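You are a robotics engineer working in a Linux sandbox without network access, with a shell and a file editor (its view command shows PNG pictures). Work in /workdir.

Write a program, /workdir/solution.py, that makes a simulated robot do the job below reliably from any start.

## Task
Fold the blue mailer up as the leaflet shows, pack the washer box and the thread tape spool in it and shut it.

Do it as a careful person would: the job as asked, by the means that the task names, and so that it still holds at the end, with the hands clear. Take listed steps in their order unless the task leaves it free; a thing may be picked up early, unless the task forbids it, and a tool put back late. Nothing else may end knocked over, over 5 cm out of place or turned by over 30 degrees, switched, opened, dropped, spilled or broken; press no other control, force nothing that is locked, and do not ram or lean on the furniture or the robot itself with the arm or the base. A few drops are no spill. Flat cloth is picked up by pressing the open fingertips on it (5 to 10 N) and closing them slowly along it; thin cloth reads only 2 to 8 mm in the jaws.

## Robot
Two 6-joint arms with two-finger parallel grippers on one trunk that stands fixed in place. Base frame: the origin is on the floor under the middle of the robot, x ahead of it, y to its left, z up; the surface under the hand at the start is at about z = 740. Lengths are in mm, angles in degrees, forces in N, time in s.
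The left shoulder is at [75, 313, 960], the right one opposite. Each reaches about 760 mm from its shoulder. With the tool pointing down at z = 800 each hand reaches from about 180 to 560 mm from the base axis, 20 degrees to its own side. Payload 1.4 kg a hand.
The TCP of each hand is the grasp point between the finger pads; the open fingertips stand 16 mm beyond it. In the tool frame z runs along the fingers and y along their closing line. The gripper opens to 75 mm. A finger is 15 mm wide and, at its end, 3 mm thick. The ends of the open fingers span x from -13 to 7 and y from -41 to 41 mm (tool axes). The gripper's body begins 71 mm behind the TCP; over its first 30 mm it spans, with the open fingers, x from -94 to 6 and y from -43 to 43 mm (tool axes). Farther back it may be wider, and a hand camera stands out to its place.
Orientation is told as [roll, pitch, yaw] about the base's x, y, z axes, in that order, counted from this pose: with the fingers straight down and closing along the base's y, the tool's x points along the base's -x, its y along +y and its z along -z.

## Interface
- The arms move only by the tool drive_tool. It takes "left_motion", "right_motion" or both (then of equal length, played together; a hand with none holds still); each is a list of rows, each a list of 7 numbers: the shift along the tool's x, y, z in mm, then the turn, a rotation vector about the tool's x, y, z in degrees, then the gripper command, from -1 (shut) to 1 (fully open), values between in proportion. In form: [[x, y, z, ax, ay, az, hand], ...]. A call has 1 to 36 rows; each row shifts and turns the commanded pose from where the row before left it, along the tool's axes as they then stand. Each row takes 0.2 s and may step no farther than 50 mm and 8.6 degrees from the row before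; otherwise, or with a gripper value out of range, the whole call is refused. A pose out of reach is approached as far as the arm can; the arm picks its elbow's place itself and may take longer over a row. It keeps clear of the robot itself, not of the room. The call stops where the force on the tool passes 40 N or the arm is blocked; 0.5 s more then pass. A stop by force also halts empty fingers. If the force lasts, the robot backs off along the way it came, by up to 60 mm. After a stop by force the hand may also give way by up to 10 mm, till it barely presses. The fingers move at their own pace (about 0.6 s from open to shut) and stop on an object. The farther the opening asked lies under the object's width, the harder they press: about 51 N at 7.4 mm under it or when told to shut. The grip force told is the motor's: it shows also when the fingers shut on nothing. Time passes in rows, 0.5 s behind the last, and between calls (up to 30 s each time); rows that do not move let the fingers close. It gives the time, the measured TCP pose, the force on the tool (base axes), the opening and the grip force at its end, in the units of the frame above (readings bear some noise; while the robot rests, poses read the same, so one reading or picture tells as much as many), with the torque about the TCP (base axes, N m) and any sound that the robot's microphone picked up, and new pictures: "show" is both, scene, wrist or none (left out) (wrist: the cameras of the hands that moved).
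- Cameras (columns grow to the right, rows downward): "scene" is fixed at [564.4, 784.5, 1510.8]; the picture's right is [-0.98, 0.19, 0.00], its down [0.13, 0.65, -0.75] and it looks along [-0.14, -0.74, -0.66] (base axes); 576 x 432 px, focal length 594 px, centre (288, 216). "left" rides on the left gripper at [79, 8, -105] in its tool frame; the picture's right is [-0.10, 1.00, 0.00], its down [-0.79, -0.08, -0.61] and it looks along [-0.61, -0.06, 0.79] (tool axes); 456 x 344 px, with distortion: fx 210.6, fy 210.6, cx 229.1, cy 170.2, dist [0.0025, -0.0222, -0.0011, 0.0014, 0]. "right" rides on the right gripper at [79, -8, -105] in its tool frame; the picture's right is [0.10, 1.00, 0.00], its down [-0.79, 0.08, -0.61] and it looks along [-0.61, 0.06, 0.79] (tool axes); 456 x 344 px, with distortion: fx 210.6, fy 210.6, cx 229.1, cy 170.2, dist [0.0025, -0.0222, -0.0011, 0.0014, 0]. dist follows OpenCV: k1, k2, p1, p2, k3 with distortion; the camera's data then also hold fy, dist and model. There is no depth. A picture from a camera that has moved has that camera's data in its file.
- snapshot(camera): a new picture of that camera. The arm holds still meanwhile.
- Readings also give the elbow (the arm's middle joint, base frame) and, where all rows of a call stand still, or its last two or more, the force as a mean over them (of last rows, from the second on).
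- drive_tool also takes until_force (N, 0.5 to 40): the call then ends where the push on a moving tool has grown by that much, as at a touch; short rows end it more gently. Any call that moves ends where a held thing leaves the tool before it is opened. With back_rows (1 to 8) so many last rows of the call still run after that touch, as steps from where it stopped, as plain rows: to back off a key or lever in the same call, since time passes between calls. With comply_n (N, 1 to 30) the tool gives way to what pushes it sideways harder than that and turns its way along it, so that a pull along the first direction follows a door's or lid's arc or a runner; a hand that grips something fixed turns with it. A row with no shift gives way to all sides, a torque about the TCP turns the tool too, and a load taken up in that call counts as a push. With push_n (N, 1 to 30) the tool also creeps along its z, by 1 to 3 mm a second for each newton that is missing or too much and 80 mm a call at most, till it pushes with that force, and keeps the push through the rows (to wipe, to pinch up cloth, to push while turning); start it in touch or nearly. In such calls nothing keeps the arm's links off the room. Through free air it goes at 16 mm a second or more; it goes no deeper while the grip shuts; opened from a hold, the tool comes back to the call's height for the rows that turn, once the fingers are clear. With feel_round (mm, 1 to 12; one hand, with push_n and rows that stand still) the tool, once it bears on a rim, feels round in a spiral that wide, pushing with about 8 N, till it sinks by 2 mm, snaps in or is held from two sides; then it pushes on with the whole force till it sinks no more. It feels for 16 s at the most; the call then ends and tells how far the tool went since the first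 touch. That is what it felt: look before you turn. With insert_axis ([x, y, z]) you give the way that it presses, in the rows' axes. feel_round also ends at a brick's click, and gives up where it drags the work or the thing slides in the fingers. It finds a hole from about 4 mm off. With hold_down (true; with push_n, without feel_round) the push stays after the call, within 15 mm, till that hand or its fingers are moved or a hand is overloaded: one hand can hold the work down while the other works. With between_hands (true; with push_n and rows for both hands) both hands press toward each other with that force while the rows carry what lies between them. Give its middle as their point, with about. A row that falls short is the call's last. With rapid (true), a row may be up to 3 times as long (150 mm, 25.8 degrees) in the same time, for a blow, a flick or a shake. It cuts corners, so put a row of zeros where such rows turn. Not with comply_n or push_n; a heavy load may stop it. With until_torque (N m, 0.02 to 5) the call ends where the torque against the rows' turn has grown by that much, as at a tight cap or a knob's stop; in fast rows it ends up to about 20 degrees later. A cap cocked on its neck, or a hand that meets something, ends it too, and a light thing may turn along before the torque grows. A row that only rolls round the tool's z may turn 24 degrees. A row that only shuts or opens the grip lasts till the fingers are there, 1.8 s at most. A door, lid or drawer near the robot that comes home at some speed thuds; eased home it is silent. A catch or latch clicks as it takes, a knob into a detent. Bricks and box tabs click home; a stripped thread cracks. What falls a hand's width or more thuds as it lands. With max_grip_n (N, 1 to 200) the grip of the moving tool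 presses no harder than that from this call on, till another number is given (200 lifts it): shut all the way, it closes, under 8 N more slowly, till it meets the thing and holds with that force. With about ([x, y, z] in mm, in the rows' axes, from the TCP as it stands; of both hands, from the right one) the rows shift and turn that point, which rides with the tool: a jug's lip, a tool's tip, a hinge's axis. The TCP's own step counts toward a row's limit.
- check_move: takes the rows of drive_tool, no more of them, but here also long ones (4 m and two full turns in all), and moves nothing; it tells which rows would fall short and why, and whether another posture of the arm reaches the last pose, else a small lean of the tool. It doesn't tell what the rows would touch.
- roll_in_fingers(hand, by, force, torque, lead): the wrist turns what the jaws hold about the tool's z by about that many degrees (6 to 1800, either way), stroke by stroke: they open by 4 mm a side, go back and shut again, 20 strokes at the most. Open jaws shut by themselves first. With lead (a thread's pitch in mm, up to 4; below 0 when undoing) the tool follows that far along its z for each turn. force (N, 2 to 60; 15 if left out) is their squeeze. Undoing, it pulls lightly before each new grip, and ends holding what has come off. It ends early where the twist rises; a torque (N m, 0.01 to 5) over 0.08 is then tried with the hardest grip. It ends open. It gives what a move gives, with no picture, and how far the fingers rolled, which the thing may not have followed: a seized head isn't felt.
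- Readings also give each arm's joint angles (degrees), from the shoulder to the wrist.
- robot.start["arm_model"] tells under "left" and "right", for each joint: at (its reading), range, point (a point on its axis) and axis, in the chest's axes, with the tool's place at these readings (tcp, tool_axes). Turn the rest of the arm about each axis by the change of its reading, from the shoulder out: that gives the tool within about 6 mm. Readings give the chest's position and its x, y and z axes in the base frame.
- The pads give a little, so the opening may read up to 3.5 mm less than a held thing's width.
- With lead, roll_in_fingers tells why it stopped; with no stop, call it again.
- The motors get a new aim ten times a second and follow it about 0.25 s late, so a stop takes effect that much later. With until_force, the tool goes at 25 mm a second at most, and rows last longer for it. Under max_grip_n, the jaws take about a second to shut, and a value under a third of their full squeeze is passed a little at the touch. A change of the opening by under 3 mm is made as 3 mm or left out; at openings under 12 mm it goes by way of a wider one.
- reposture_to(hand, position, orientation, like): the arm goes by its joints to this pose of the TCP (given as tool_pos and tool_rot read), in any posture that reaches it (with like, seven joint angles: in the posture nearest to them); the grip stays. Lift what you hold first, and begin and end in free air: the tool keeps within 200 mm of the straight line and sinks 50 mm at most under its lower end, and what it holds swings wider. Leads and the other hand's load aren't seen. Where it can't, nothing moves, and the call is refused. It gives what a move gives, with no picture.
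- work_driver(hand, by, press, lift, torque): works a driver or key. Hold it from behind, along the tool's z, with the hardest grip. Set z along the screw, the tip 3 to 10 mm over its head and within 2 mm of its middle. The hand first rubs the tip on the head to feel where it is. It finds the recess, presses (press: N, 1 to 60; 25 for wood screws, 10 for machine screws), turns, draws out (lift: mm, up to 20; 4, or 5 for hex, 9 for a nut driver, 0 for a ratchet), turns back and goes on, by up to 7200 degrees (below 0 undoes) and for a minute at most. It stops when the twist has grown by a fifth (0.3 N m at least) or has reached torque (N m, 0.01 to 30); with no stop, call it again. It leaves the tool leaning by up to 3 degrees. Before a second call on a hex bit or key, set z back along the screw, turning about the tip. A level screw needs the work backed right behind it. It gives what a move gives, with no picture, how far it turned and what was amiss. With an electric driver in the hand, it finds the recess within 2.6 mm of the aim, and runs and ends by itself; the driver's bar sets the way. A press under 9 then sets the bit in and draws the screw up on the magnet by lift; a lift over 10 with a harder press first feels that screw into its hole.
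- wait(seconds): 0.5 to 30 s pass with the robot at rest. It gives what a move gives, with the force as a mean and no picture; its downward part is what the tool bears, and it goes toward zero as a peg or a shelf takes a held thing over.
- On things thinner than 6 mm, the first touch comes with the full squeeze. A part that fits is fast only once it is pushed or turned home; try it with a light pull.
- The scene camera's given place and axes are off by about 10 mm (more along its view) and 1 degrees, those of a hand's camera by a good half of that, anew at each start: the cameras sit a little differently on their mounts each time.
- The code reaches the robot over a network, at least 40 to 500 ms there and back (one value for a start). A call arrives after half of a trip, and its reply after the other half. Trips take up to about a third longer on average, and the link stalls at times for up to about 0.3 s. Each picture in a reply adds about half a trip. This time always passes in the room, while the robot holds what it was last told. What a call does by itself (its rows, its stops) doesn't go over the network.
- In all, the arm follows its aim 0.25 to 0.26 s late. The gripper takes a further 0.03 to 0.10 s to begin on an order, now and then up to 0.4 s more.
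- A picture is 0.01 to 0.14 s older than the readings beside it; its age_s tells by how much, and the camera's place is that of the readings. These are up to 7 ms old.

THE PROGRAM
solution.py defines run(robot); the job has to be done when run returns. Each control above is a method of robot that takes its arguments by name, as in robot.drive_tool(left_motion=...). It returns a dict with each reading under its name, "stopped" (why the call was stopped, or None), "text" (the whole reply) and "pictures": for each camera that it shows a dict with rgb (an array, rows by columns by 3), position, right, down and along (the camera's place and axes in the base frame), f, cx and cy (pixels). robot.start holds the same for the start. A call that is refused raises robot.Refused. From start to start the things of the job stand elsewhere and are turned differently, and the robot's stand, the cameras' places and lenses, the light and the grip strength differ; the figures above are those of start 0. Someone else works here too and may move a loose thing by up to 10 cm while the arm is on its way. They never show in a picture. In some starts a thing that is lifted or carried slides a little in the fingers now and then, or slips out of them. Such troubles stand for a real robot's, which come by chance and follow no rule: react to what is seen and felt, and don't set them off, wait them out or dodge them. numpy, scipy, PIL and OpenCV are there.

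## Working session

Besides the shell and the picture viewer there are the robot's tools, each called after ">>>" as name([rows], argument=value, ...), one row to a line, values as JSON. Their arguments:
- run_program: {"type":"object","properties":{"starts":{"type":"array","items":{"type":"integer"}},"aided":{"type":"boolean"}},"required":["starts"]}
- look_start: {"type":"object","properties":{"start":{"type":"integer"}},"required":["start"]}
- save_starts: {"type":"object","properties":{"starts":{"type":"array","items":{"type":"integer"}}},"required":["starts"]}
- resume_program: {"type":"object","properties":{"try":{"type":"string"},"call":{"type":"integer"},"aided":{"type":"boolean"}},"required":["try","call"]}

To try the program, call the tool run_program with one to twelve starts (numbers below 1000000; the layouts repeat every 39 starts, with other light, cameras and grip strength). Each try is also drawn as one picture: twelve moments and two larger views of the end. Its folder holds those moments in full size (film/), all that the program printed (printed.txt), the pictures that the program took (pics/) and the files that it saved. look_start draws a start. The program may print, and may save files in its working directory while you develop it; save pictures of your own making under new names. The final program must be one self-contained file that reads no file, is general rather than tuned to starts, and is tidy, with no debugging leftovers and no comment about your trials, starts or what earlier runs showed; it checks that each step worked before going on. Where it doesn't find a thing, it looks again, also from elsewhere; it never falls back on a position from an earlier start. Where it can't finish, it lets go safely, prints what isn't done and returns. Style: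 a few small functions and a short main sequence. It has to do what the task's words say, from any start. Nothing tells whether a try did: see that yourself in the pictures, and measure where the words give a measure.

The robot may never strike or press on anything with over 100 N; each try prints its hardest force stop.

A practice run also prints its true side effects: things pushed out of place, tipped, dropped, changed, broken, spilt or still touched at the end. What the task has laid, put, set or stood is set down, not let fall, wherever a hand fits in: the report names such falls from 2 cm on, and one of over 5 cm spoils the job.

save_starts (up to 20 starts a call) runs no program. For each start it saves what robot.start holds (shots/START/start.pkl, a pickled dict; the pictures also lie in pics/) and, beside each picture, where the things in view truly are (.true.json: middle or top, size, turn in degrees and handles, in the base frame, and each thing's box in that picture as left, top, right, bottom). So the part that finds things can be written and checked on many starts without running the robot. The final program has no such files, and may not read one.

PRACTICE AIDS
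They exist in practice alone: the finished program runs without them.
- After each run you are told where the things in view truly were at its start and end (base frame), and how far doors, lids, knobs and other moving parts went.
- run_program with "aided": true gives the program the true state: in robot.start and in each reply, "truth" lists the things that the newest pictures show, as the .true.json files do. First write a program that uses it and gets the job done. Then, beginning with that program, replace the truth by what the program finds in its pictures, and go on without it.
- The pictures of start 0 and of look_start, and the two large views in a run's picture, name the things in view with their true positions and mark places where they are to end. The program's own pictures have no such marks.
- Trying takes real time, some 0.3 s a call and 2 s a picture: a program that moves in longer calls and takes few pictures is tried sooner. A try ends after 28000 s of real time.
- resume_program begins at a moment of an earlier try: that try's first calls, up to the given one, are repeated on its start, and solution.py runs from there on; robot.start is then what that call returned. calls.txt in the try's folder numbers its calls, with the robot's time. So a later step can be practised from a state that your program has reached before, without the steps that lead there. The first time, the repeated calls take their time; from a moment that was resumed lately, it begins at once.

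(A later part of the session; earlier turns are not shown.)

>>> run_program(starts=[364,365,366,367,368,369,370,371])

```text
start 364: the program ran to its end; ended at 665 s after 231 calls; force stops 0; side effects: none; picture: runs/109_start364/film.png
truly, at the start (base frame, mm): blue mailer middle [313.0, -136.0, 741.0], turned -72.0 degrees; washer box middle [462.0, 164.0, 749.0], turned -13.0 degrees; blue mailer inside top [317.0, -135.0, 743.0], turned -72.0 degrees; thread tape spool middle [561.0, 83.0, 748.0], turned 40.0 degrees; blue mailer front wall middle [235.0, -162.0, 741.0], turned to 0.0 degrees (shut 90.0, open 0.0); blue mailer right front ear middle [270.0, -265.0, 741.0], turned to -0.0 degrees (shut 90.0, open 0.0); blue mailer right outer wall middle [350.0, -248.0, 741.0], turned to -0.0 degrees (shut 90.0, open 0.0); blue mailer right wall top middle [360.0, -279.0, 741.0], turned to 0.0 degrees (shut 90.0, open 0.0); blue mailer back wall middle [392.0, -110.0, 741.0], turned to -0.0 degrees (shut 90.0, open 0.0); blue mailer right back ear middle [425.0, -214.0, 741.0], turned to 0.0 degrees (shut 90.0, open 0.0); blue mailer left front ear middle [201.0, -59.0, 741.0], turned to -0.0 degrees (shut 90.0, open 0.0); blue mailer right inner wall middle [371.0, -309.0, 741.0], turned to 0.0 degrees (shut 90.0, open 0.0); blue mailer left outer wall middle [276.0, -25.0, 741.0], turned to -0.0 degrees (shut 90.0, open 0.0); blue mailer left wall top middle [266.0, 6.0, 741.0], turned to 0.0 degrees (shut 90.0, open 0.0); blue mailer left back ear middle [356.0, -8.0, 741.0], turned to 0.0 degrees (shut 90.0, open 0.0); blue mailer lid middle [469.0, -84.0, 741.0], turned to -0.0 degrees (shut 90.0, open 0.0)
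truly, at the end (base frame, mm): blue mailer right wall top middle [386.0, -77.0, 799.0], turned to 93.0 degrees (shut 90.0, open 0.0); blue mailer left wall top middle [396.0, 93.0, 799.0], turned to 92.5 degrees (shut 90.0, open 0.0); blue mailer right outer wall middle [386.0, -80.0, 771.0], turned to 89.5 degrees (shut 90.0, open 0.0); blue mailer right inner wall middle [387.0, -73.0, 771.0], turned to 86.3 degrees (shut 90.0, open 0.0); blue mailer right lid wing middle [388.0, -66.0, 776.0], turned to 96.4 degrees (shut 90.0, open 0.0); blue mailer left outer wall middle [396.0, 97.0, 771.0], turned to 89.5 degrees (shut 90.0, open 0.0); blue mailer left lid wing middle [396.0, 84.0, 776.0], turned to 92.5 degrees (shut 90.0, open 0.0); blue mailer left inner wall middle [396.0, 89.0, 771.0], turned to 86.8 degrees (shut 90.0, open 0.0); blue mailer lid middle [392.0, 8.0, 797.0], turned to 91.4 degrees (shut 90.0, open 0.0); blue mailer front wall middle [337.0, 11.0, 770.0], turned to 89.2 degrees (shut 90.0, open 0.0); blue mailer back wall middle [444.0, 5.0, 771.0], turned to 91.2 degrees (shut 90.0, open 0.0); leaflet middle [612.0, -363.0, 873.0], turned -151.0 degrees; yellow dish towel middle [727.0, -8.0, 769.0], its own corners [[770.0, -126.0, 746.0], [733.0, -24.0, 741.0], [706.0, 81.0, 741.0], [792.0, 14.0, 741.0]], 16% lying open
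truly, parts that move: blue mailer front wall turns from 90 (shut) to 0 (open) degrees: 0 at the start, 0 to 137.8 on the way, 89.2 at the end; blue mailer right front ear turns from 90 (shut) to 0 (open) degrees: -0 at the start, -4.2 to 149.7 on the way, 89.5 at the end; blue mailer right outer wall turns from 90 (shut) to 0 (open) degrees: -0 at the start, -0 to 90.4 on the way, 89.5 at the end; blue mailer right wall top turns from 90 (shut) to 0 (open) degrees: 0 at the start, -0.3 to 98.8 on the way, 93 at the end; blue mailer back wall turns from 90 (shut) to 0 (open) degrees: -0 at the start, -0 to 137.4 on the way, 91.2 at the end; blue mailer right back ear turns from 90 (shut) to 0 (open) degrees: 0 at the start, -3.6 to 155.5 on the way, 89.5 at the end; blue mailer left front ear turns from 90 (shut) to 0 (open) degrees: -0 at the start, -4.2 to 148.3 on the way, 89.5 at the end; blue mailer right inner wall turns from 90 (shut) to 0 (open) degrees: 0 at the start, 0 to 102 on the way, 86.3 at the end
The mailer is folded, packed and shut.

start 365: the program ran to its end; ended at 666 s after 238 calls; force stops 0; side effects: none; picture: runs/109_start365/film.png
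truly, at the start (base frame, mm): blue mailer middle [286.0, -195.0, 741.0], turned -156.0 degrees; washer box middle [489.0, 172.0, 749.0], turned 140.0 degrees; blue mailer inside top [287.0, -199.0, 743.0], turned -156.0 degrees; thread tape spool middle [529.0, 52.0, 748.0], turned 54.0 degrees; blue mailer back wall middle [320.0, -271.0, 741.0], turned to -0.0 degrees (shut 90.0, open 0.0); blue mailer left back ear middle [418.0, -226.0, 741.0], turned to 0.0 degrees (shut 90.0, open 0.0); blue mailer left outer wall middle [393.0, -147.0, 741.0], turned to -0.0 degrees (shut 90.0, open 0.0); blue mailer lid middle [352.0, -345.0, 741.0], turned to -0.0 degrees (shut 90.0, open 0.0); blue mailer front wall middle [252.0, -119.0, 741.0], turned to 0.0 degrees (shut 90.0, open 0.0); blue mailer right back ear middle [220.0, -314.0, 741.0], turned to 0.0 degrees (shut 90.0, open 0.0); blue mailer left wall top middle [423.0, -134.0, 741.0], turned to 0.0 degrees (shut 90.0, open 0.0); blue mailer left lid wing middle [442.0, -306.0, 741.0], turned to 0.0 degrees (shut 90.0, open 0.0); blue mailer right outer wall middle [178.0, -243.0, 741.0], turned to -0.0 degrees (shut 90.0, open 0.0); blue mailer left front ear middle [352.0, -76.0, 741.0], turned to -0.0 degrees (shut 90.0, open 0.0); blue mailer right lid wing middle [263.0, -386.0, 741.0], turned to 0.0 degrees (shut 90.0, open 0.0); blue mailer left inner wall middle [452.0, -122.0, 741.0], turned to 0.0 degrees (shut 90.0, open 0.0)
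truly, at the end (base frame, mm): blue mailer right wall top middle [392.0, -90.0, 799.0], turned to 92.9 degrees (shut 90.0, open 0.0); blue mailer left wall top middle [394.0, 80.0, 799.0], turned to 92.5 degrees (shut 90.0, open 0.0); blue mailer right outer wall middle [392.0, -94.0, 771.0], turned to 89.5 degrees (shut 90.0, open 0.0); blue mailer right lid wing middle [393.0, -81.0, 776.0], turned to 93.0 degrees (shut 90.0, open 0.0); blue mailer right inner wall middle [392.0, -86.0, 771.0], turned to 86.4 degrees (shut 90.0, open 0.0); blue mailer left outer wall middle [394.0, 84.0, 771.0], turned to 89.5 degrees (shut 90.0, open 0.0); blue mailer left inner wall middle [394.0, 76.0, 771.0], turned to 86.8 degrees (shut 90.0, open 0.0); blue mailer left lid wing middle [394.0, 71.0, 776.0], turned to 94.0 degrees (shut 90.0, open 0.0); blue mailer lid middle [393.0, -5.0, 797.0], turned to 91.3 degrees (shut 90.0, open 0.0); blue mailer front wall middle [339.0, -4.0, 770.0], turned to 89.2 degrees (shut 90.0, open 0.0); blue mailer back wall middle [446.0, -6.0, 771.0], turned to 91.3 degrees (shut 90.0, open 0.0); leaflet middle [681.0, -428.0, 873.0], turned -131.0 degrees; yellow dish towel middle [727.0, -8.0, 769.0], its own corners [[770.0, -126.0, 746.0], [733.0, -24.0, 741.0], [706.0, 81.0, 741.0], [792.0, 14.0, 741.0]], 16% lying open
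truly, parts that move: blue mailer back wall turns from 90 (shut) to 0 (open) degrees: -0 at the start, -0 to 137.2 on the way, 91.3 at the end; blue mailer left back ear turns from 90 (shut) to 0 (open) degrees: 0 at the start, -1.2 to 155.1 on the way, 89.5 at the end; blue mailer left outer wall turns from 90 (shut) to 0 (open) degrees: -0 at the start, -0 to 90.4 on the way, 89.5 at the end; blue mailer lid turns from 90 (shut) to 0 (open) degrees: -0 at the start, -1.6 to 91.3 on the way, 91.3 at the end; blue mailer front wall turns from 90 (shut) to 0 (open) degrees: 0 at the start, 0 to 138.2 on the way, 89.2 at the end; blue mailer right back ear turns from 90 (shut) to 0 (open) degrees: 0 at the start, -3.6 to 151.9 on the way, 89.5 at the end; blue mailer left wall top turns from 90 (shut) to 0 (open) degrees: 0 at the start, -0.4 to 94.2 on the way, 92.5 at the end; blue mailer left lid wing turns from 90 (shut) to 0 (open) degrees: 0 at the start, 0 to 165.6 on the way, 94 at the end
The mailer is folded, packed and shut.

start 366: the program ran to its end; ended at 725 s after 233 calls; force stops 0; side effects: none; picture: runs/109_start366/film.png
truly, at the start (base frame, mm): blue mailer middle [342.0, -252.0, 741.0], turned -101.0 degrees; washer box middle [477.0, 71.0, 749.0], turned 105.0 degrees; blue mailer inside top [346.0, -253.0, 743.0], turned -101.0 degrees; thread tape spool middle [543.0, 7.0, 748.0], turned 38.0 degrees; blue mailer front wall middle [261.0, -237.0, 741.0], turned to 0.0 degrees (shut 90.0, open 0.0); blue mailer right front ear middle [242.0, -344.0, 741.0], turned to -0.0 degrees (shut 90.0, open 0.0); blue mailer right outer wall middle [321.0, -368.0, 741.0], turned to -0.0 degrees (shut 90.0, open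 0.0); blue mailer back wall middle [424.0, -268.0, 741.0], turned to -0.0 degrees (shut 90.0, open 0.0); blue mailer left front ear middle [282.0, -131.0, 741.0], turned to -0.0 degrees (shut 90.0, open 0.0); blue mailer right wall top middle [315.0, -400.0, 741.0], turned to 0.0 degrees (shut 90.0, open 0.0); blue mailer left outer wall middle [363.0, -137.0, 741.0], turned to -0.0 degrees (shut 90.0, open 0.0); blue mailer right back ear middle [402.0, -374.0, 741.0], turned to 0.0 degrees (shut 90.0, open 0.0); blue mailer right inner wall middle [309.0, -431.0, 741.0], turned to 0.0 degrees (shut 90.0, open 0.0); blue mailer left wall top middle [369.0, -105.0, 741.0], turned to 0.0 degrees (shut 90.0, open 0.0); blue mailer left back ear middle [442.0, -160.0, 741.0], turned to 0.0 degrees (shut 90.0, open 0.0); blue mailer left inner wall middle [375.0, -74.0, 741.0], turned to 0.0 degrees (shut 90.0, open 0.0)
truly, at the end (base frame, mm): blue mailer right wall top middle [398.0, -93.0, 799.0], turned to 92.9 degrees (shut 90.0, open 0.0); blue mailer left wall top middle [403.0, 78.0, 799.0], turned to 92.5 degrees (shut 90.0, open 0.0); blue mailer right outer wall middle [398.0, -96.0, 771.0], turned to 89.5 degrees (shut 90.0, open 0.0); blue mailer left outer wall middle [403.0, 81.0, 771.0], turned to 89.5 degrees (shut 90.0, open 0.0); blue mailer right inner wall middle [398.0, -89.0, 771.0], turned to 86.4 degrees (shut 90.0, open 0.0); blue mailer right lid wing middle [399.0, -82.0, 776.0], turned to 95.4 degrees (shut 90.0, open 0.0); blue mailer left inner wall middle [403.0, 74.0, 771.0], turned to 86.8 degrees (shut 90.0, open 0.0); blue mailer left lid wing middle [403.0, 68.0, 776.0], turned to 95.2 degrees (shut 90.0, open 0.0); blue mailer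 lid middle [401.0, -8.0, 797.0], turned to 91.2 degrees (shut 90.0, open 0.0); blue mailer front wall middle [346.0, -6.0, 770.0], turned to 89.1 degrees (shut 90.0, open 0.0); blue mailer back wall middle [454.0, -9.0, 771.0], turned to 91.3 degrees (shut 90.0, open 0.0); leaflet middle [654.0, -454.0, 873.0], turned -148.0 degrees; yellow dish towel middle [762.0, -114.0, 769.0], its own corners [[805.0, -232.0, 746.0], [768.0, -130.0, 741.0], [741.0, -25.0, 741.0], [828.0, -92.0, 741.0]], 16% lying open
truly, parts that move: blue mailer front wall turns from 90 (shut) to 0 (open) degrees: 0 at the start, 0 to 138 on the way, 89.1 at the end; blue mailer right front ear turns from 90 (shut) to 0 (open) degrees: -0 at the start, -4.5 to 153.7 on the way, 89.5 at the end; blue mailer right outer wall turns from 90 (shut) to 0 (open) degrees: -0 at the start, -0.5 to 90.4 on the way, 89.5 at the end; blue mailer back wall turns from 90 (shut) to 0 (open) degrees: -0 at the start, -0 to 137.5 on the way, 91.3 at the end; blue mailer left front ear turns from 90 (shut) to 0 (open) degrees: -0 at the start, -4.5 to 149.4 on the way, 89.5 at the end; blue mailer right wall top turns from 90 (shut) to 0 (open) degrees: 0 at the start, -0.2 to 99 on the way, 92.9 at the end; blue mailer left outer wall turns from 90 (shut) to 0 (open) degrees: -0 at the start, -0 to 90.5 on the way, 89.5 at the end; blue mailer right back ear turns from 90 (shut) to 0 (open) degrees: 0 at the start, -3.7 to 153.1 on the way, 89.5 at the end
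The mailer is folded, packed and shut.

start 367: the program ran to its end; ended at 692 s after 246 calls; force stops 0; side effects: none; picture: runs/109_start367/film.png
truly, at the start (base frame, mm): blue mailer middle [313.0, -158.0, 741.0], turned -143.0 degrees; washer box middle [473.0, 117.0, 749.0], turned -73.0 degrees; blue mailer inside top [316.0, -161.0, 743.0], turned -143.0 degrees; thread tape spool middle [598.0, 27.0, 748.0], turned 34.0 degrees; blue mailer back wall middle [363.0, -225.0, 741.0], turned to -0.0 degrees (shut 90.0, open 0.0); blue mailer left back ear middle [449.0, -158.0, 741.0], turned to 0.0 degrees (shut 90.0, open 0.0); blue mailer right back ear middle [275.0, -289.0, 741.0], turned to 0.0 degrees (shut 90.0, open 0.0); blue mailer lid middle [412.0, -290.0, 741.0], turned to -0.0 degrees (shut 90.0, open 0.0); blue mailer left outer wall middle [407.0, -88.0, 741.0], turned to -0.0 degrees (shut 90.0, open 0.0); blue mailer right outer wall middle [219.0, -229.0, 741.0], turned to -0.0 degrees (shut 90.0, open 0.0); blue mailer front wall middle [263.0, -92.0, 741.0], turned to 0.0 degrees (shut 90.0, open 0.0); blue mailer left lid wing middle [491.0, -231.0, 741.0], turned to 0.0 degrees (shut 90.0, open 0.0); blue mailer left wall top middle [433.0, -68.0, 741.0], turned to 0.0 degrees (shut 90.0, open 0.0); blue mailer right lid wing middle [334.0, -349.0, 741.0], turned to 0.0 degrees (shut 90.0, open 0.0); blue mailer right wall top middle [193.0, -248.0, 741.0], turned to 0.0 degrees (shut 90.0, open 0.0); blue mailer left front ear middle [351.0, -28.0, 741.0], turned to -0.0 degrees (shut 90.0, open 0.0)
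truly, at the end (base frame, mm): blue mailer right wall top middle [359.0, -77.0, 799.0], turned to 92.9 degrees (shut 90.0, open 0.0); blue mailer left wall top middle [376.0, 92.0, 799.0], turned to 92.5 degrees (shut 90.0, open 0.0); blue mailer right outer wall middle [359.0, -81.0, 771.0], turned to 89.5 degrees (shut 90.0, open 0.0); blue mailer left outer wall middle [376.0, 96.0, 771.0], turned to 89.5 degrees (shut 90.0, open 0.0); blue mailer right lid wing middle [361.0, -69.0, 776.0], turned to 91.4 degrees (shut 90.0, open 0.0); blue mailer right inner wall middle [360.0, -73.0, 771.0], turned to 86.4 degrees (shut 90.0, open 0.0); blue mailer left inner wall middle [375.0, 89.0, 771.0], turned to 86.8 degrees (shut 90.0, open 0.0); blue mailer left lid wing middle [376.0, 83.0, 776.0], turned to 93.4 degrees (shut 90.0, open 0.0); blue mailer lid middle [368.0, 8.0, 797.0], turned to 91.4 degrees (shut 90.0, open 0.0); blue mailer front wall middle [313.0, 13.0, 770.0], turned to 89.3 degrees (shut 90.0, open 0.0); blue mailer back wall middle [421.0, 2.0, 771.0], turned to 91.1 degrees (shut 90.0, open 0.0); leaflet middle [651.0, -377.0, 873.0], turned -129.0 degrees
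truly, parts that move: blue mailer back wall turns from 90 (shut) to 0 (open) degrees: -0 at the start, -0 to 137.2 on the way, 91.1 at the end; blue mailer left back ear turns from 90 (shut) to 0 (open) degrees: 0 at the start, -1.2 to 151.4 on the way, 89.5 at the end; blue mailer right back ear turns from 90 (shut) to 0 (open) degrees: 0 at the start, -3.5 to 155.7 on the way, 89.5 at the end; blue mailer lid turns from 90 (shut) to 0 (open) degrees: -0 at the start, -2 to 91.4 on the way, 91.4 at the end; blue mailer left outer wall turns from 90 (shut) to 0 (open) degrees: -0 at the start, -0 to 90.5 on the way, 89.5 at the end; blue mailer right outer wall turns from 90 (shut) to 0 (open) degrees: -0 at the start, -0.3 to 90.5 on the way, 89.5 at the end; blue mailer front wall turns from 90 (shut) to 0 (open) degrees: 0 at the start, 0 to 137.4 on the way, 89.3 at the end; blue mailer left lid wing turns from 90 (shut) to 0 (open) degrees: 0 at the start, -0.4 to 158.9 on the way, 93.4 at the end
The mailer is folded, packed and shut.

start 368: the program ran to its end; ended at 697 s after 235 calls; force stops 0; side effects: none; picture: runs/109_start368/film.png
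truly, at the start (base frame, mm): blue mailer middle [330.0, -77.0, 741.0], turned -124.0 degrees; washer box middle [499.0, 156.0, 749.0], turned -113.0 degrees; blue mailer inside top [333.0, -79.0, 743.0], turned -124.0 degrees; thread tape spool middle [537.0, 76.0, 748.0], turned 18.0 degrees; blue mailer right outer wall middle [264.0, -175.0, 741.0], turned to -0.0 degrees (shut 90.0, open 0.0); blue mailer left front ear middle [323.0, 59.0, 741.0], turned to -0.0 degrees (shut 90.0, open 0.0); blue mailer left inner wall middle [431.0, 74.0, 741.0], turned to 0.0 degrees (shut 90.0, open 0.0); blue mailer back wall middle [399.0, -124.0, 741.0], turned to -0.0 degrees (shut 90.0, open 0.0); blue mailer right back ear middle [337.0, -213.0, 741.0], turned to 0.0 degrees (shut 90.0, open 0.0); blue mailer right wall top middle [246.0, -201.0, 741.0], turned to 0.0 degrees (shut 90.0, open 0.0); blue mailer left wall top middle [413.0, 47.0, 741.0], turned to 0.0 degrees (shut 90.0, open 0.0); blue mailer front wall middle [261.0, -31.0, 741.0], turned to 0.0 degrees (shut 90.0, open 0.0); blue mailer right front ear middle [201.0, -122.0, 741.0], turned to -0.0 degrees (shut 90.0, open 0.0); blue mailer right inner wall middle [228.0, -228.0, 741.0], turned to 0.0 degrees (shut 90.0, open 0.0); blue mailer left outer wall middle [395.0, 20.0, 741.0], turned to -0.0 degrees (shut 90.0, open 0.0); blue mailer right lid wing middle [412.0, -251.0, 741.0], turned to 0.0 degrees (shut 90.0, open 0.0)
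truly, at the end (base frame, mm): blue mailer right wall top middle [355.0, -85.0, 799.0], turned to 92.8 degrees (shut 90.0, open 0.0); blue mailer left wall top middle [388.0, 82.0, 799.0], turned to 92.6 degrees (shut 90.0, open 0.0); blue mailer right outer wall middle [355.0, -88.0, 771.0], turned to 89.5 degrees (shut 90.0, open 0.0); blue mailer left outer wall middle [389.0, 86.0, 771.0], turned to 89.5 degrees (shut 90.0, open 0.0); blue mailer left lid wing middle [387.0, 74.0, 776.0], turned to 89.8 degrees (shut 90.0, open 0.0); blue mailer left inner wall middle [387.0, 79.0, 771.0], turned to 86.7 degrees (shut 90.0, open 0.0); blue mailer right inner wall middle [356.0, -81.0, 771.0], turned to 86.5 degrees (shut 90.0, open 0.0); blue mailer right lid wing middle [358.0, -75.0, 776.0], turned to 94.4 degrees (shut 90.0, open 0.0); blue mailer lid middle [372.0, -1.0, 797.0], turned to 91.4 degrees (shut 90.0, open 0.0); blue mailer front wall middle [318.0, 9.0, 770.0], turned to 89.3 degrees (shut 90.0, open 0.0); blue mailer tuck flap middle [321.0, 9.0, 769.0], turned to 88.2 degrees (shut 90.0, open 0.0); blue mailer back wall middle [424.0, -12.0, 771.0], turned to 91.2 degrees (shut 90.0, open 0.0); leaflet middle [684.0, -330.0, 873.0], turned -138.0 degrees
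truly, parts that move: blue mailer right outer wall turns from 90 (shut) to 0 (open) degrees: -0 at the start, -0 to 90.5 on the way, 89.5 at the end; blue mailer left front ear turns from 90 (shut) to 0 (open) degrees: -0 at the start, -5.6 to 148.7 on the way, 89.5 at the end; blue mailer left inner wall turns from 90 (shut) to 0 (open) degrees: 0 at the start, 0 to 101.7 on the way, 86.7 at the end; blue mailer back wall turns from 90 (shut) to 0 (open) degrees: -0 at the start, -0.1 to 137.5 on the way, 91.2 at the end; blue mailer right back ear turns from 90 (shut) to 0 (open) degrees: 0 at the start, -3.7 to 151.9 on the way, 89.5 at the end; blue mailer right wall top turns from 90 (shut) to 0 (open) degrees: 0 at the start, -0.2 to 98.4 on the way, 92.8 at the end; blue mailer left wall top turns from 90 (shut) to 0 (open) degrees: 0 at the start, -0.1 to 94.5 on the way, 92.6 at the end; blue mailer front wall turns from 90 (shut) to 0 (open) degrees: 0 at the start, 0 to 138.7 on the way, 89.3 at the end
The mailer is folded, packed and shut.

start 369: the program ran to its end; ended at 609 s after 208 calls; force stops 0; side effects: none; picture: runs/109_start369/film.png
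truly, at the start (base frame, mm): blue mailer middle [421.0, -96.0, 741.0], turned -135.0 degrees; washer box middle [581.0, 189.0, 749.0], turned 152.0 degrees; blue mailer inside top [424.0, -99.0, 743.0], turned -135.0 degrees; thread tape spool middle [665.0, 78.0, 748.0], turned 45.0 degrees; blue mailer right front ear middle [287.0, -115.0, 741.0], turned to -0.0 degrees (shut 90.0, open 0.0); blue mailer right outer wall middle [338.0, -179.0, 741.0], turned to -0.0 degrees (shut 90.0, open 0.0); blue mailer right wall top middle [315.0, -202.0, 741.0], turned to 0.0 degrees (shut 90.0, open 0.0); blue mailer right inner wall middle [293.0, -224.0, 741.0], turned to 0.0 degrees (shut 90.0, open 0.0); blue mailer front wall middle [363.0, -37.0, 741.0], turned to 0.0 degrees (shut 90.0, open 0.0); blue mailer right back ear middle [402.0, -230.0, 741.0], turned to 0.0 degrees (shut 90.0, open 0.0); blue mailer back wall middle [480.0, -155.0, 741.0], turned to -0.0 degrees (shut 90.0, open 0.0); blue mailer right lid wing middle [468.0, -282.0, 741.0], turned to 0.0 degrees (shut 90.0, open 0.0); blue mailer left front ear middle [440.0, 39.0, 741.0], turned to -0.0 degrees (shut 90.0, open 0.0); blue mailer left outer wall middle [504.0, -13.0, 741.0], turned to -0.0 degrees (shut 90.0, open 0.0); blue mailer lid middle [537.0, -212.0, 741.0], turned to -0.0 degrees (shut 90.0, open 0.0); blue mailer left back ear middle [556.0, -77.0, 741.0], turned to 0.0 degrees (shut 90.0, open 0.0)
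truly, at the end (base frame, mm): blue mailer right wall top middle [383.0, -108.0, 799.0], turned to 93.0 degrees (shut 90.0, open 0.0); blue mailer left wall top middle [394.0, 62.0, 799.0], turned to 92.5 degrees (shut 90.0, open 0.0); blue mailer right outer wall middle [383.0, -112.0, 771.0], turned to 89.5 degrees (shut 90.0, open 0.0); blue mailer right inner wall middle [383.0, -104.0, 771.0], turned to 86.3 degrees (shut 90.0, open 0.0); blue mailer right lid wing middle [384.0, -99.0, 776.0], turned to 93.6 degrees (shut 90.0, open 0.0); blue mailer left outer wall middle [394.0, 65.0, 771.0], turned to 89.5 degrees (shut 90.0, open 0.0); blue mailer left lid wing middle [394.0, 53.0, 776.0], turned to 90.7 degrees (shut 90.0, open 0.0); blue mailer left inner wall middle [394.0, 58.0, 771.0], turned to 86.8 degrees (shut 90.0, open 0.0); blue mailer lid middle [389.0, -23.0, 797.0], turned to 91.4 degrees (shut 90.0, open 0.0); blue mailer front wall middle [334.0, -20.0, 770.0], turned to 89.3 degrees (shut 90.0, open 0.0); blue mailer back wall middle [442.0, -27.0, 771.0], turned to 91.1 degrees (shut 90.0, open 0.0); leaflet middle [731.0, -406.0, 873.0], turned -135.0 degrees
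truly, parts that move: blue mailer right front ear turns from 90 (shut) to 0 (open) degrees: -0 at the start, -3.6 to 156.3 on the way, 89.5 at the end; blue mailer right outer wall turns from 90 (shut) to 0 (open) degrees: -0 at the start, -0.9 to 90.5 on the way, 89.5 at the end; blue mailer right wall top turns from 90 (shut) to 0 (open) degrees: 0 at the start, 0 to 99.2 on the way, 93 at the end; blue mailer right inner wall turns from 90 (shut) to 0 (open) degrees: 0 at the start, 0 to 102.1 on the way, 86.3 at the end; blue mailer front wall turns from 90 (shut) to 0 (open) degrees: 0 at the start, 0 to 137.4 on the way, 89.3 at the end; blue mailer right back ear turns from 90 (shut) to 0 (open) degrees: 0 at the start, -3.6 to 153.2 on the way, 89.5 at the end; blue mailer back wall turns from 90 (shut) to 0 (open) degrees: -0 at the start, -0 to 137.3 on the way, 91.1 at the end; blue mailer right lid wing turns from 90 (shut) to 0 (open) degrees: 0 at the start, -0.9 to 162.2 on the way, 93.6 at the end
The mailer is folded, packed and shut.

start 370: the program ran to its end; ended at 714 s after 232 calls; force stops 0; side effects: none; picture: runs/109_start370/film.png
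truly, at the start (base frame, mm): blue mailer middle [378.0, -156.0, 741.0], turned -104.0 degrees; washer box middle [542.0, 63.0, 749.0], turned 133.0 degrees; blue mailer inside top [381.0, -157.0, 743.0], turned -104.0 degrees; thread tape spool middle [667.0, 50.0, 748.0], turned 38.0 degrees; blue mailer right outer wall middle [348.0, -270.0, 741.0], turned to -0.0 degrees (shut 90.0, open 0.0); blue mailer right wall top middle [340.0, -302.0, 741.0], turned to 0.0 degrees (shut 90.0, open 0.0); blue mailer right front ear middle [272.0, -241.0, 741.0], turned to -0.0 degrees (shut 90.0, open 0.0); blue mailer right inner wall middle [333.0, -332.0, 741.0], turned to 0.0 degrees (shut 90.0, open 0.0); blue mailer right back ear middle [430.0, -282.0, 741.0], turned to 0.0 degrees (shut 90.0, open 0.0); blue mailer front wall middle [298.0, -136.0, 741.0], turned to 0.0 degrees (shut 90.0, open 0.0); blue mailer back wall middle [458.0, -177.0, 741.0], turned to -0.0 degrees (shut 90.0, open 0.0); blue mailer right lid wing middle [513.0, -292.0, 741.0], turned to 0.0 degrees (shut 90.0, open 0.0); blue mailer lid middle [537.0, -197.0, 741.0], turned to -0.0 degrees (shut 90.0, open 0.0); blue mailer left outer wall middle [407.0, -43.0, 741.0], turned to -0.0 degrees (shut 90.0, open 0.0); blue mailer left front ear middle [325.0, -31.0, 741.0], turned to -0.0 degrees (shut 90.0, open 0.0); blue mailer left back ear middle [484.0, -71.0, 741.0], turned to 0.0 degrees (shut 90.0, open 0.0)
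truly, at the end (base frame, mm): blue mailer right wall top middle [355.0, -183.0, 799.0], turned to 92.5 degrees (shut 90.0, open 0.0); blue mailer left wall top middle [388.0, -16.0, 799.0], turned to 91.4 degrees (shut 90.0, open 0.0); blue mailer right outer wall middle [354.0, -186.0, 771.0], turned to 89.5 degrees (shut 90.0, open 0.0); blue mailer right lid wing middle [357.0, -174.0, 776.0], turned to 93.5 degrees (shut 90.0, open 0.0); blue mailer right inner wall middle [355.0, -179.0, 771.0], turned to 86.7 degrees (shut 90.0, open 0.0); blue mailer left outer wall middle [389.0, -13.0, 771.0], turned to 89.5 degrees (shut 90.0, open 0.0); blue mailer left inner wall middle [388.0, -20.0, 771.0], turned to 87.9 degrees (shut 90.0, open 0.0); blue mailer left lid wing middle [387.0, -25.0, 776.0], turned to 93.4 degrees (shut 90.0, open 0.0); blue mailer lid middle [372.0, -99.0, 797.0], turned to 91.4 degrees (shut 90.0, open 0.0); blue mailer front wall middle [318.0, -89.0, 770.0], turned to 89.3 degrees (shut 90.0, open 0.0)
truly, parts that move: blue mailer right outer wall turns from 90 (shut) to 0 (open) degrees: -0 at the start, -0.7 to 90.4 on the way, 89.5 at the end; blue mailer right wall top turns from 90 (shut) to 0 (open) degrees: 0 at the start, 0 to 99.1 on the way, 92.5 at the end; blue mailer right front ear turns from 90 (shut) to 0 (open) degrees: -0 at the start, -6.8 to 151.2 on the way, 89.5 at the end; blue mailer right inner wall turns from 90 (shut) to 0 (open) degrees: 0 at the start, 0 to 99.2 on the way, 86.7 at the end; blue mailer right back ear turns from 90 (shut) to 0 (open) degrees: 0 at the start, -4.6 to 150.3 on the way, 89.5 at the end; blue mailer front wall turns from 90 (shut) to 0 (open) degrees: 0 at the start,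 -1.4 to 139.7 on the way, 89.3 at the end; blue mailer back wall turns from 90 (shut) to 0 (open) degrees: -0 at the start, -0.3 to 137.3 on the way, 91.1 at the end; blue mailer right lid wing turns from 90 (shut) to 0 (open) degrees: 0 at the start, -1.4 to 161.6 on the way, 93.5 at the end
The mailer is folded, packed and shut.

start 371: the program ran to its end; ended at 649 s after 228 calls; force stops 0; side effects: none; picture: runs/109_start371/film.png
truly, at the start (base frame, mm): blue mailer middle [359.0, -55.0, 741.0], turned -130.0 degrees; washer box middle [575.0, 137.0, 749.0], turned -140.0 degrees; blue mailer inside top [362.0, -57.0, 743.0], turned -130.0 degrees; thread tape spool middle [627.0, 17.0, 748.0], turned 41.0 degrees; blue mailer right back ear middle [351.0, -190.0, 741.0], turned to 0.0 degrees (shut 90.0, open 0.0); blue mailer right outer wall middle [283.0, -144.0, 741.0], turned to -0.0 degrees (shut 90.0, open 0.0); blue mailer right wall top middle [262.0, -169.0, 741.0], turned to 0.0 degrees (shut 90.0, open 0.0); blue mailer back wall middle [422.0, -108.0, 741.0], turned to -0.0 degrees (shut 90.0, open 0.0); blue mailer right lid wing middle [421.0, -236.0, 741.0], turned to 0.0 degrees (shut 90.0, open 0.0); blue mailer right inner wall middle [242.0, -193.0, 741.0], turned to 0.0 degrees (shut 90.0, open 0.0); blue mailer lid middle [484.0, -161.0, 741.0], turned to -0.0 degrees (shut 90.0, open 0.0); blue mailer right front ear middle [226.0, -85.0, 741.0], turned to -0.0 degrees (shut 90.0, open 0.0); blue mailer front wall middle [296.0, -1.0, 741.0], turned to -0.0 degrees (shut 90.0, open 0.0); blue mailer tuck flap middle [544.0, -211.0, 741.0], turned to -0.0 degrees (shut 90.0, open 0.0); blue mailer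 left back ear middle [491.0, -25.0, 741.0], turned to 0.0 degrees (shut 90.0, open 0.0); blue mailer left lid wing middle [548.0, -86.0, 741.0], turned to 0.0 degrees (shut 90.0, open 0.0)
truly, at the end (base frame, mm): blue mailer left wall top middle [375.0, 63.0, 799.0], turned to 92.1 degrees (shut 90.0, open 0.0); blue mailer right wall top middle [358.0, -107.0, 799.0], turned to 92.6 degrees (shut 90.0, open 0.0); blue mailer left outer wall middle [375.0, 66.0, 771.0], turned to 89.5 degrees (shut 90.0, open 0.0); blue mailer right outer wall middle [357.0, -110.0, 771.0], turned to 89.5 degrees (shut 90.0, open 0.0); blue mailer left inner wall middle [375.0, 59.0, 771.0], turned to 87.2 degrees (shut 90.0, open 0.0); blue mailer left lid wing middle [375.0, 53.0, 776.0], turned to 94.7 degrees (shut 90.0, open 0.0); blue mailer right inner wall middle [358.0, -103.0, 771.0], turned to 86.7 degrees (shut 90.0, open 0.0); blue mailer right lid wing middle [359.0, -98.0, 776.0], turned to 93.2 degrees (shut 90.0, open 0.0); blue mailer lid middle [367.0, -22.0, 797.0], turned to 91.4 degrees (shut 90.0, open 0.0); blue mailer front wall middle [312.0, -17.0, 770.0], turned to 89.3 degrees (shut 90.0, open 0.0); blue mailer back wall middle [419.0, -28.0, 771.0], turned to 91.2 degrees (shut 90.0, open 0.0); leaflet middle [721.0, -403.0, 873.0], turned -130.0 degrees
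truly, parts that move: blue mailer right back ear turns from 90 (shut) to 0 (open) degrees: 0 at the start, -3.6 to 152.1 on the way, 89.5 at the end; blue mailer right outer wall turns from 90 (shut) to 0 (open) degrees: -0 at the start, -0.9 to 90.5 on the way, 89.5 at the end; blue mailer right wall top turns from 90 (shut) to 0 (open) degrees: 0 at the start, 0 to 99 on the way, 92.6 at the end; blue mailer back wall turns from 90 (shut) to 0 (open) degrees: -0 at the start, -0 to 137.2 on the way, 91.2 at the end; blue mailer right lid wing turns from 90 (shut) to 0 (open) degrees: 0 at the start, -0.6 to 158.4 on the way, 93.2 at the end; blue mailer right inner wall turns from 90 (shut) to 0 (open) degrees: 0 at the start, 0 to 109.7 on the way, 86.7 at the end; blue mailer lid turns from 90 (shut) to 0 (open) degrees: -0 at the start, -1.2 to 91.4 on the way, 91.4 at the end; blue mailer right front ear turns from 90 (shut) to 0 (open) degrees: -0 at the start, -3.8 to 154.6 on the way, 89.5 at the end
The mailer is folded, packed and shut.
```

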